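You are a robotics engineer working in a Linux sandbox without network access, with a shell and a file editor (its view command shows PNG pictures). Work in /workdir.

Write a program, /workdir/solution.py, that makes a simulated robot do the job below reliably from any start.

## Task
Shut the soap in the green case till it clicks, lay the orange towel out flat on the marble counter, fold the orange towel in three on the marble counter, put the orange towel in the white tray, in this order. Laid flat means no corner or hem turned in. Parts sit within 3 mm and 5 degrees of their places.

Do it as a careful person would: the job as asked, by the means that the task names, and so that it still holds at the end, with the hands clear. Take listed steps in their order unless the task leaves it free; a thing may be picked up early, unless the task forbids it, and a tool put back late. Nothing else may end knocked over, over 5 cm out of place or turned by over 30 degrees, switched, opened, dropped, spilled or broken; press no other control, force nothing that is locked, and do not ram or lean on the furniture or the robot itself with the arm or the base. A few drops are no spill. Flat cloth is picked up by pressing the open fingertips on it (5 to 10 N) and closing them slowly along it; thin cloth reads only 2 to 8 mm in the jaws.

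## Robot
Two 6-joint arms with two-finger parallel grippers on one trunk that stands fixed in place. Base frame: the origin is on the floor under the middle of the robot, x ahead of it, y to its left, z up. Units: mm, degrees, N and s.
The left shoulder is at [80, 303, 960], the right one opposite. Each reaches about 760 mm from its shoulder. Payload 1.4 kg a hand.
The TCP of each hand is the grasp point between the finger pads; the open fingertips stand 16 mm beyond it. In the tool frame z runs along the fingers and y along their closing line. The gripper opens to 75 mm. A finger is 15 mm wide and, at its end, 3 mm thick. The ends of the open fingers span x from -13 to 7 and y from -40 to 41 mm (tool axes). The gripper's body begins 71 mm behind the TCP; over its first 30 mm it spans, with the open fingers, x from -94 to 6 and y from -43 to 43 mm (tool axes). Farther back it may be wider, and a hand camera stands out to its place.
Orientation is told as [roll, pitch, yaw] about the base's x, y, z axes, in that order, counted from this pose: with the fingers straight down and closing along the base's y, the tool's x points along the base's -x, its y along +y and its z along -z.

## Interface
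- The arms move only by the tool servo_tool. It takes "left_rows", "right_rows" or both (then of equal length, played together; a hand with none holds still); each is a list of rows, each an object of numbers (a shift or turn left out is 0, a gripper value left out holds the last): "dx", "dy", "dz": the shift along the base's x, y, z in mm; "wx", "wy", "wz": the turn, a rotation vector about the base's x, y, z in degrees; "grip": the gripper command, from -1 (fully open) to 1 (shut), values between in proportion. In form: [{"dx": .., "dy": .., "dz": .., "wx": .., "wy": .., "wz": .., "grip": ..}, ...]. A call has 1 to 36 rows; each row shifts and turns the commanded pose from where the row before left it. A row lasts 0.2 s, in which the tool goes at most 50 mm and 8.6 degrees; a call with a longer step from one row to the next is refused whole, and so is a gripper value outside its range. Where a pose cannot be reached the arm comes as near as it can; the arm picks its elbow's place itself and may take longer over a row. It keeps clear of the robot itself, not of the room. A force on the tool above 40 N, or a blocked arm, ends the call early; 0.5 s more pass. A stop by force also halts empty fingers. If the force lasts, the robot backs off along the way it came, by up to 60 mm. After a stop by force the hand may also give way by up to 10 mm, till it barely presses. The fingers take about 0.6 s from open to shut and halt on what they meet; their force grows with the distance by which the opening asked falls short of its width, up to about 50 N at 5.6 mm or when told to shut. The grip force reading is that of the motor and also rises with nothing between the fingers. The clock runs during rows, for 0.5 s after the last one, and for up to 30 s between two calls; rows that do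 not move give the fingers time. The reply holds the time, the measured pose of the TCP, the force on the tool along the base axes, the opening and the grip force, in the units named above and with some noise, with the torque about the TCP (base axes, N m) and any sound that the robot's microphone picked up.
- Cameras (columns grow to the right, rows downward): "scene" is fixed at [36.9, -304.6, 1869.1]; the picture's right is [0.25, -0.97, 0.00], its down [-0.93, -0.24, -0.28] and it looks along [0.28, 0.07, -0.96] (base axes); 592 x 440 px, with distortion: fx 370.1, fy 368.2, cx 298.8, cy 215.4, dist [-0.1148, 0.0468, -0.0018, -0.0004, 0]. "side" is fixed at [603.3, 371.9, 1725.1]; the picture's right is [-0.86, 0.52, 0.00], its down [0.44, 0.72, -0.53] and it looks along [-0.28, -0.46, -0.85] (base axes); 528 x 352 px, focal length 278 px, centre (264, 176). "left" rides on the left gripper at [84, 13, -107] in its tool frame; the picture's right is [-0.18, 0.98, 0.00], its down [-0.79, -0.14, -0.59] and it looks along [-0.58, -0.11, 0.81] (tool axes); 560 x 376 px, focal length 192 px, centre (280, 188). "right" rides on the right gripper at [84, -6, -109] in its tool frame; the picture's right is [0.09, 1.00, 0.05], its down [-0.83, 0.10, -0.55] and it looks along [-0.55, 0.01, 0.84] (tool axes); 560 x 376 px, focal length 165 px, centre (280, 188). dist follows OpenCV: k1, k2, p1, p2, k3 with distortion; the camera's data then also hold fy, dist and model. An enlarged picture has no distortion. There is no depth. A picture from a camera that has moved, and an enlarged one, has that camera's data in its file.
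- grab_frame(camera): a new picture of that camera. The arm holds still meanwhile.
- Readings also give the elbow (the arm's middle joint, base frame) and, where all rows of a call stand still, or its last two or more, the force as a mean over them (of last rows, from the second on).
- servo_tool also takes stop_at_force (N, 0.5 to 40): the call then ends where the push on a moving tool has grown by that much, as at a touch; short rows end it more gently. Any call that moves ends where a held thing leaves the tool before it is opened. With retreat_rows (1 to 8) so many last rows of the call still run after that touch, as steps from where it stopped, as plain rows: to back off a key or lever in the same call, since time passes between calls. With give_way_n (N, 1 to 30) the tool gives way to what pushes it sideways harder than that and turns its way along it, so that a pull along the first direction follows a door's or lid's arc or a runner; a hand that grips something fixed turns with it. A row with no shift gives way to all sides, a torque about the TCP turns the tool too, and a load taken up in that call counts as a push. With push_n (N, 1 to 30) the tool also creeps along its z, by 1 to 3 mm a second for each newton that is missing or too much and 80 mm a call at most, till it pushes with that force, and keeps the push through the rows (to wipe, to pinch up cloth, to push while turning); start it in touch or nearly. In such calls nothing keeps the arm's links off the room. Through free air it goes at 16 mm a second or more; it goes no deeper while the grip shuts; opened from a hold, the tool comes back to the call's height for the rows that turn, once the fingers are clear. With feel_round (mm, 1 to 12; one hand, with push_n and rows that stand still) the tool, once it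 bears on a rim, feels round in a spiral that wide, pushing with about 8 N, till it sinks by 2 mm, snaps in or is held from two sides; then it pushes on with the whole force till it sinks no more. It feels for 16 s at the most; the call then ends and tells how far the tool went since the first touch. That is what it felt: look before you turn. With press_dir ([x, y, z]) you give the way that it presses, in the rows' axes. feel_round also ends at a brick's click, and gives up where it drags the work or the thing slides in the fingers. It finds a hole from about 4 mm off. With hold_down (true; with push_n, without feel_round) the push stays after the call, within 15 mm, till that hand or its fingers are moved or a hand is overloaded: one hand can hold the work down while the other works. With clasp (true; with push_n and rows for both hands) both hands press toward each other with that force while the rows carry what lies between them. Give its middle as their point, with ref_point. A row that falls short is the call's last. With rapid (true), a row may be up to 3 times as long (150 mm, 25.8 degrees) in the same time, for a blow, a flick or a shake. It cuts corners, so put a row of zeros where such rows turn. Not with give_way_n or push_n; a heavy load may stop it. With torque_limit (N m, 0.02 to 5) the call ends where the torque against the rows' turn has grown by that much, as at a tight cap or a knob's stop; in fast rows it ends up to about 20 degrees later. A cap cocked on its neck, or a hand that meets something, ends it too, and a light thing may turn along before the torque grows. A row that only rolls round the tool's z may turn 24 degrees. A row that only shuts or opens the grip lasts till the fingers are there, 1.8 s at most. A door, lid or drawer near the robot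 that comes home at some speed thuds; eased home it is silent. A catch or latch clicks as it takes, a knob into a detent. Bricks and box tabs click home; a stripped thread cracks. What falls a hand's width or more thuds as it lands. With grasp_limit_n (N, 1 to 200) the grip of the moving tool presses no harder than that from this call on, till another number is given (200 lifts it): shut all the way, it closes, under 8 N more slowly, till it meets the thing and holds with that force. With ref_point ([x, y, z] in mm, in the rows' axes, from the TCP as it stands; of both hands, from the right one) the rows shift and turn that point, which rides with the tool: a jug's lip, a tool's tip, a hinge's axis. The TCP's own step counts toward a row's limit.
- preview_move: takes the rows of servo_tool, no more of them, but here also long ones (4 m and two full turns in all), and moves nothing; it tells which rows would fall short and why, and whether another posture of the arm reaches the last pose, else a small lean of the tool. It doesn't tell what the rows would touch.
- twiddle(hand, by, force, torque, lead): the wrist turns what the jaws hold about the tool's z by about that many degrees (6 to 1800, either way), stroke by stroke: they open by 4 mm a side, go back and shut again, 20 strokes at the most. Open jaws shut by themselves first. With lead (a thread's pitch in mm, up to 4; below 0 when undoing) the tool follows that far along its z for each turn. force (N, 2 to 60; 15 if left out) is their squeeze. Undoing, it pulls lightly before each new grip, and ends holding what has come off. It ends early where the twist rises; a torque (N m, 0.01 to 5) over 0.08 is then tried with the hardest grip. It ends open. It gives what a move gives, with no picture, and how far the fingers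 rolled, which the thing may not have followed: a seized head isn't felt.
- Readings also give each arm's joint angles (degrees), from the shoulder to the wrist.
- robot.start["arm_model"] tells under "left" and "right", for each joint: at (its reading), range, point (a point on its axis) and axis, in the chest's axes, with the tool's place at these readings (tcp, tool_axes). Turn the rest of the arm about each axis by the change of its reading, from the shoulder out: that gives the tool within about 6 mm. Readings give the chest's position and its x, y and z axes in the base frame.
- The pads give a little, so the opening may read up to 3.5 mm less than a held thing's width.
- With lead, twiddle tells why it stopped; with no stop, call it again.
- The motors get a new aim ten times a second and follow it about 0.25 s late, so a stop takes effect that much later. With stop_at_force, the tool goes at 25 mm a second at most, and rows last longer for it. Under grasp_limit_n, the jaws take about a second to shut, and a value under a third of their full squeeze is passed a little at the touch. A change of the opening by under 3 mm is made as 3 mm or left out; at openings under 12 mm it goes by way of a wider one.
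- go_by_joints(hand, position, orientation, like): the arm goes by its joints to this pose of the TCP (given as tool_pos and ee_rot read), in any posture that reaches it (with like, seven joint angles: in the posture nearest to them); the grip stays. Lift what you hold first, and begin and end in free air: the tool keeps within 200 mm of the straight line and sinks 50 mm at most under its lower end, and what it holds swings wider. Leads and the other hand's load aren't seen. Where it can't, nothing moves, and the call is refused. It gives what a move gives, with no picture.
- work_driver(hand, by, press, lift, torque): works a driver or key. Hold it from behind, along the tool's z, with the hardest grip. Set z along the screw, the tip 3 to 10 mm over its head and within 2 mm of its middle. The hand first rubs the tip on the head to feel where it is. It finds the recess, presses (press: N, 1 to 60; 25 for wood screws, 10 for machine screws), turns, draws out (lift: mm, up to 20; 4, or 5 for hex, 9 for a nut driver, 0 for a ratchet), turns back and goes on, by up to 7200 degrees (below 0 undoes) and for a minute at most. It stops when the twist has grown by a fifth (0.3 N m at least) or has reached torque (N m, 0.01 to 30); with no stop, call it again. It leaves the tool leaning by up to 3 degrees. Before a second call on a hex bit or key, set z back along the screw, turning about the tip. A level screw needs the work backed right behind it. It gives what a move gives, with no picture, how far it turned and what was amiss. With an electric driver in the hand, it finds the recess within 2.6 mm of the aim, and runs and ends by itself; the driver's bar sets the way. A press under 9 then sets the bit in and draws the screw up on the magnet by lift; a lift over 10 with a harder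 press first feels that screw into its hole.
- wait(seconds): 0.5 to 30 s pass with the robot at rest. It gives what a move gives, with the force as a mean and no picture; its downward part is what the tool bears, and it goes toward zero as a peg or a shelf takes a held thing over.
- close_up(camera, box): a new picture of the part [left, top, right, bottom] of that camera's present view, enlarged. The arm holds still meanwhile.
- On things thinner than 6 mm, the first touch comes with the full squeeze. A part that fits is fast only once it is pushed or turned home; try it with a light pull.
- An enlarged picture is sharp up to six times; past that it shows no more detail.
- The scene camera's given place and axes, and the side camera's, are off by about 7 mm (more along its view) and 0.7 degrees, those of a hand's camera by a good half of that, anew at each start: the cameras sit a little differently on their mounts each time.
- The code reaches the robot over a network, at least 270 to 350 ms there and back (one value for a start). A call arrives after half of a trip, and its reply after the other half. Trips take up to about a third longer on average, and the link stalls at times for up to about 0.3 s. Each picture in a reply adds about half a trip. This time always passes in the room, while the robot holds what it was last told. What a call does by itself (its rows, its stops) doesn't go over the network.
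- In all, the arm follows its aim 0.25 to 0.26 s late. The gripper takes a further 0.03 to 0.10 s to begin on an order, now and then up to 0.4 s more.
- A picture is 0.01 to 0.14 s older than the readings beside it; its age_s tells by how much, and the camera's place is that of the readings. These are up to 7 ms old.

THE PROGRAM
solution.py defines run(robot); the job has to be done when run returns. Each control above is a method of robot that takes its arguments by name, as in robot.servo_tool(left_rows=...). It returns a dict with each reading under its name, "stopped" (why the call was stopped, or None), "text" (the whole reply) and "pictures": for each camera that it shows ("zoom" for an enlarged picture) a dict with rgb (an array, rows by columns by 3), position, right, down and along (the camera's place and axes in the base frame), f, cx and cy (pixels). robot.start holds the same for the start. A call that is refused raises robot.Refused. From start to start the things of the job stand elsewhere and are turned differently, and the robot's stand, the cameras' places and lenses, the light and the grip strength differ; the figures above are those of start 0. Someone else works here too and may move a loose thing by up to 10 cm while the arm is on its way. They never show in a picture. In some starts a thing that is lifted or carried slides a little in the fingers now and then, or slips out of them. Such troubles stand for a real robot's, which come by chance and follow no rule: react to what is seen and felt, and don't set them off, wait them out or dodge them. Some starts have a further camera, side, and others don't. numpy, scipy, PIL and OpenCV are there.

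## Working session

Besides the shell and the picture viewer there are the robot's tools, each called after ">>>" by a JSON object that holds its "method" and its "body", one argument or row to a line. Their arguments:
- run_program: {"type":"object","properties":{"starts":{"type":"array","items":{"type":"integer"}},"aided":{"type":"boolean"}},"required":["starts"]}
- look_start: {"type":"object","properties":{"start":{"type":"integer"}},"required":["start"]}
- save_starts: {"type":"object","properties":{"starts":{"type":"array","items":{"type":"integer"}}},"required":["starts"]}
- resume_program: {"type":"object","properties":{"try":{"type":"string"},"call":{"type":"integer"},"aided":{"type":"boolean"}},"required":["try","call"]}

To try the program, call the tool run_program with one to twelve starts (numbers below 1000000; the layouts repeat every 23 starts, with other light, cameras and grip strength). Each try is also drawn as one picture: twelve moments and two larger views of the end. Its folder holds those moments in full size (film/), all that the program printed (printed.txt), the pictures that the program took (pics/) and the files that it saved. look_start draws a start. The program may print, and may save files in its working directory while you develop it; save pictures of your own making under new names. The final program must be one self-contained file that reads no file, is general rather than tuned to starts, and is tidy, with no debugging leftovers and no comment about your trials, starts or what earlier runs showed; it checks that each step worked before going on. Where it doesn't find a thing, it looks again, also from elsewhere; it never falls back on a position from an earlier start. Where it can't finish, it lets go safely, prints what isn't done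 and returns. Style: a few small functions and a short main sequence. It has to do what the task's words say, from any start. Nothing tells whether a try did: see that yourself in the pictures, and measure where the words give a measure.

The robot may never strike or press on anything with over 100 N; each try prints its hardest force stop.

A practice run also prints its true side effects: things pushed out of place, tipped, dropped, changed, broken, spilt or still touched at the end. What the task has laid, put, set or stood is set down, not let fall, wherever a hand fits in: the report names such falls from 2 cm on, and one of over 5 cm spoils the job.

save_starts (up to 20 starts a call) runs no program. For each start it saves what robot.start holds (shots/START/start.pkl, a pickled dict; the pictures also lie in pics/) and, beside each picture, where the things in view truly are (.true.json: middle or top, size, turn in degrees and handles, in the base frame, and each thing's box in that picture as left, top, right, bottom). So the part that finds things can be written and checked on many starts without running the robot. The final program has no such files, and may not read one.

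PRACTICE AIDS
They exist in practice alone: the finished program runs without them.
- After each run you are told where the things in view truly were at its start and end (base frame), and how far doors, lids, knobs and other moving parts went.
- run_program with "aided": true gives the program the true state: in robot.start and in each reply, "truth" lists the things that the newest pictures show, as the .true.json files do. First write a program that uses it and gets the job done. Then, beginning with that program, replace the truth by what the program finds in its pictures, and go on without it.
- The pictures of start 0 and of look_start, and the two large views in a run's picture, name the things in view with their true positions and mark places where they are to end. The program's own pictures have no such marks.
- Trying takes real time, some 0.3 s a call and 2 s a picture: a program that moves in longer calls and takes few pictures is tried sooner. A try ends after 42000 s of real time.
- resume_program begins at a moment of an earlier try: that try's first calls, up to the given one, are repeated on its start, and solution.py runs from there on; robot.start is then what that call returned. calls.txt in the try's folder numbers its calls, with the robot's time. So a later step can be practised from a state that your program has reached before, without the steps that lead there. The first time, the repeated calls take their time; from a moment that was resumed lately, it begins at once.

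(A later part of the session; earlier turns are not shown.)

```bash
cd /workdir; cmp solution.py runs/126_start187/solution.py && echo same_as_tested; grep -nE "DBG|open\(|pickle|truth|imwrite" solution.py | head; grep -v "| part" runs/127_start187/log.txt | sed -n 14,48p | cut -c1-170; grep -c "^take" runs/127_start187/log.txt; grep -v "| part" runs/127_start187/log.txt | tail -4 | cut -c1-170
```

```text
same_as_tested
  soap -0 0 0% t0 91;  case -1 0 0% t0 84;   down  cake [ 0.6 -0.8 11. ] 0.0 1 case ([378.0, -45.0, 777.0], -34.0, 0)
   free  cake [ 1.1 -1.7  6. ] 1.0 0 
  case -0 -0 0% t0 100;  soap 0 -1 0% t0 100;seen [ 0.5 -0.9  1.2]
take 3.0 right -20.0
ns   lid 2 -23 0% t0 8;   free  cake [ 1.1 -1.7  6. ] 1.0 0 
take 9.0 left -25.0
ns   lid -13 -21 -10% t1 93;   free  cake [ 1.1 -1.7  6. ] 1.0 0 
take 9.0 left -25.0
ns   lid -12 -22 -11% t0 92;   free  cake [ 1.1 -1.7  6. ] 1.0 0 
take 9.0 left -25.0
ns   lid -12 -21 -11% t0 91;   free  cake [ 1.1 -1.7  6. ] 1.0 0 
take 9.0 left -25.0
ns   lid -11 -21 -11% t0 93;   free  cake [ 1.1 -1.7  6. ] 1.0 0 
take 9.0 left -25.0
ns   lid -13 -21 -10% t0 93;   free  cake [ 1.1 -1.7  6. ] 1.0 0 
take 9.0 left -25.0
ns   lid -12 -21 -10% t0 93;   free  cake [ 1.1 -1.7  6. ] 1.0 0 
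take 9.0 left -25.0
ns   lid -11 -22 -11% t1 92;   free  cake [ 1.1 -1.7  6. ] 1.0 0 
take 9.0 left -25.0
ns   lid -12 -23 -11% t0 89;   free  cake [ 1.1 -1.7  6. ] 1.0 0 
take 9.0 left -25.0
ns   lid -12 -21 -10% t0 93;   free  cake [ 1.1 -1.7  6. ] 1.0 0 
take 9.0 left -25.0
ns   lid -12 -21 -10% t0 93;   free  cake [ 1.1 -1.7  6. ] 1.0 0 
take 9.0 left -25.0
ns   lid -12 -22 -11% t1 92;   free  cake [ 1.1 -1.7  6. ] 1.0 0 
take 9.0 left -25.0
ns   lid -11 -23 -11% t1 93;   free  cake [ 1.1 -1.7  6. ] 1.0 0 
take 9.0 left -25.0
ns   lid -11 -22 -11% t1 92;   free  cake [ 1.1 -1.7  6. ] 1.0 0 
take 9.0 left -25.0
ns   lid -12 -21 -10% t0 93;   free  cake [ 1.1 -1.7  6. ] 1.0 0 
take 9.0 left -25.0
ns   lid -12 -21 -10% t0 93;   free  cake [ 1.1 -1.7  6. ] 1.0 0 
45
take 9.0 left -25.0
ns   lid -12 -23 -11% t1 94;   free  cake [ 1.1 -1.7  6. ] 1.0 0 
take 9.0 left -25.0
ns   lid -11 -21 -11% t1 92;   free  cake [ 1.1 -1.7  6. ] 1.0 0 
```

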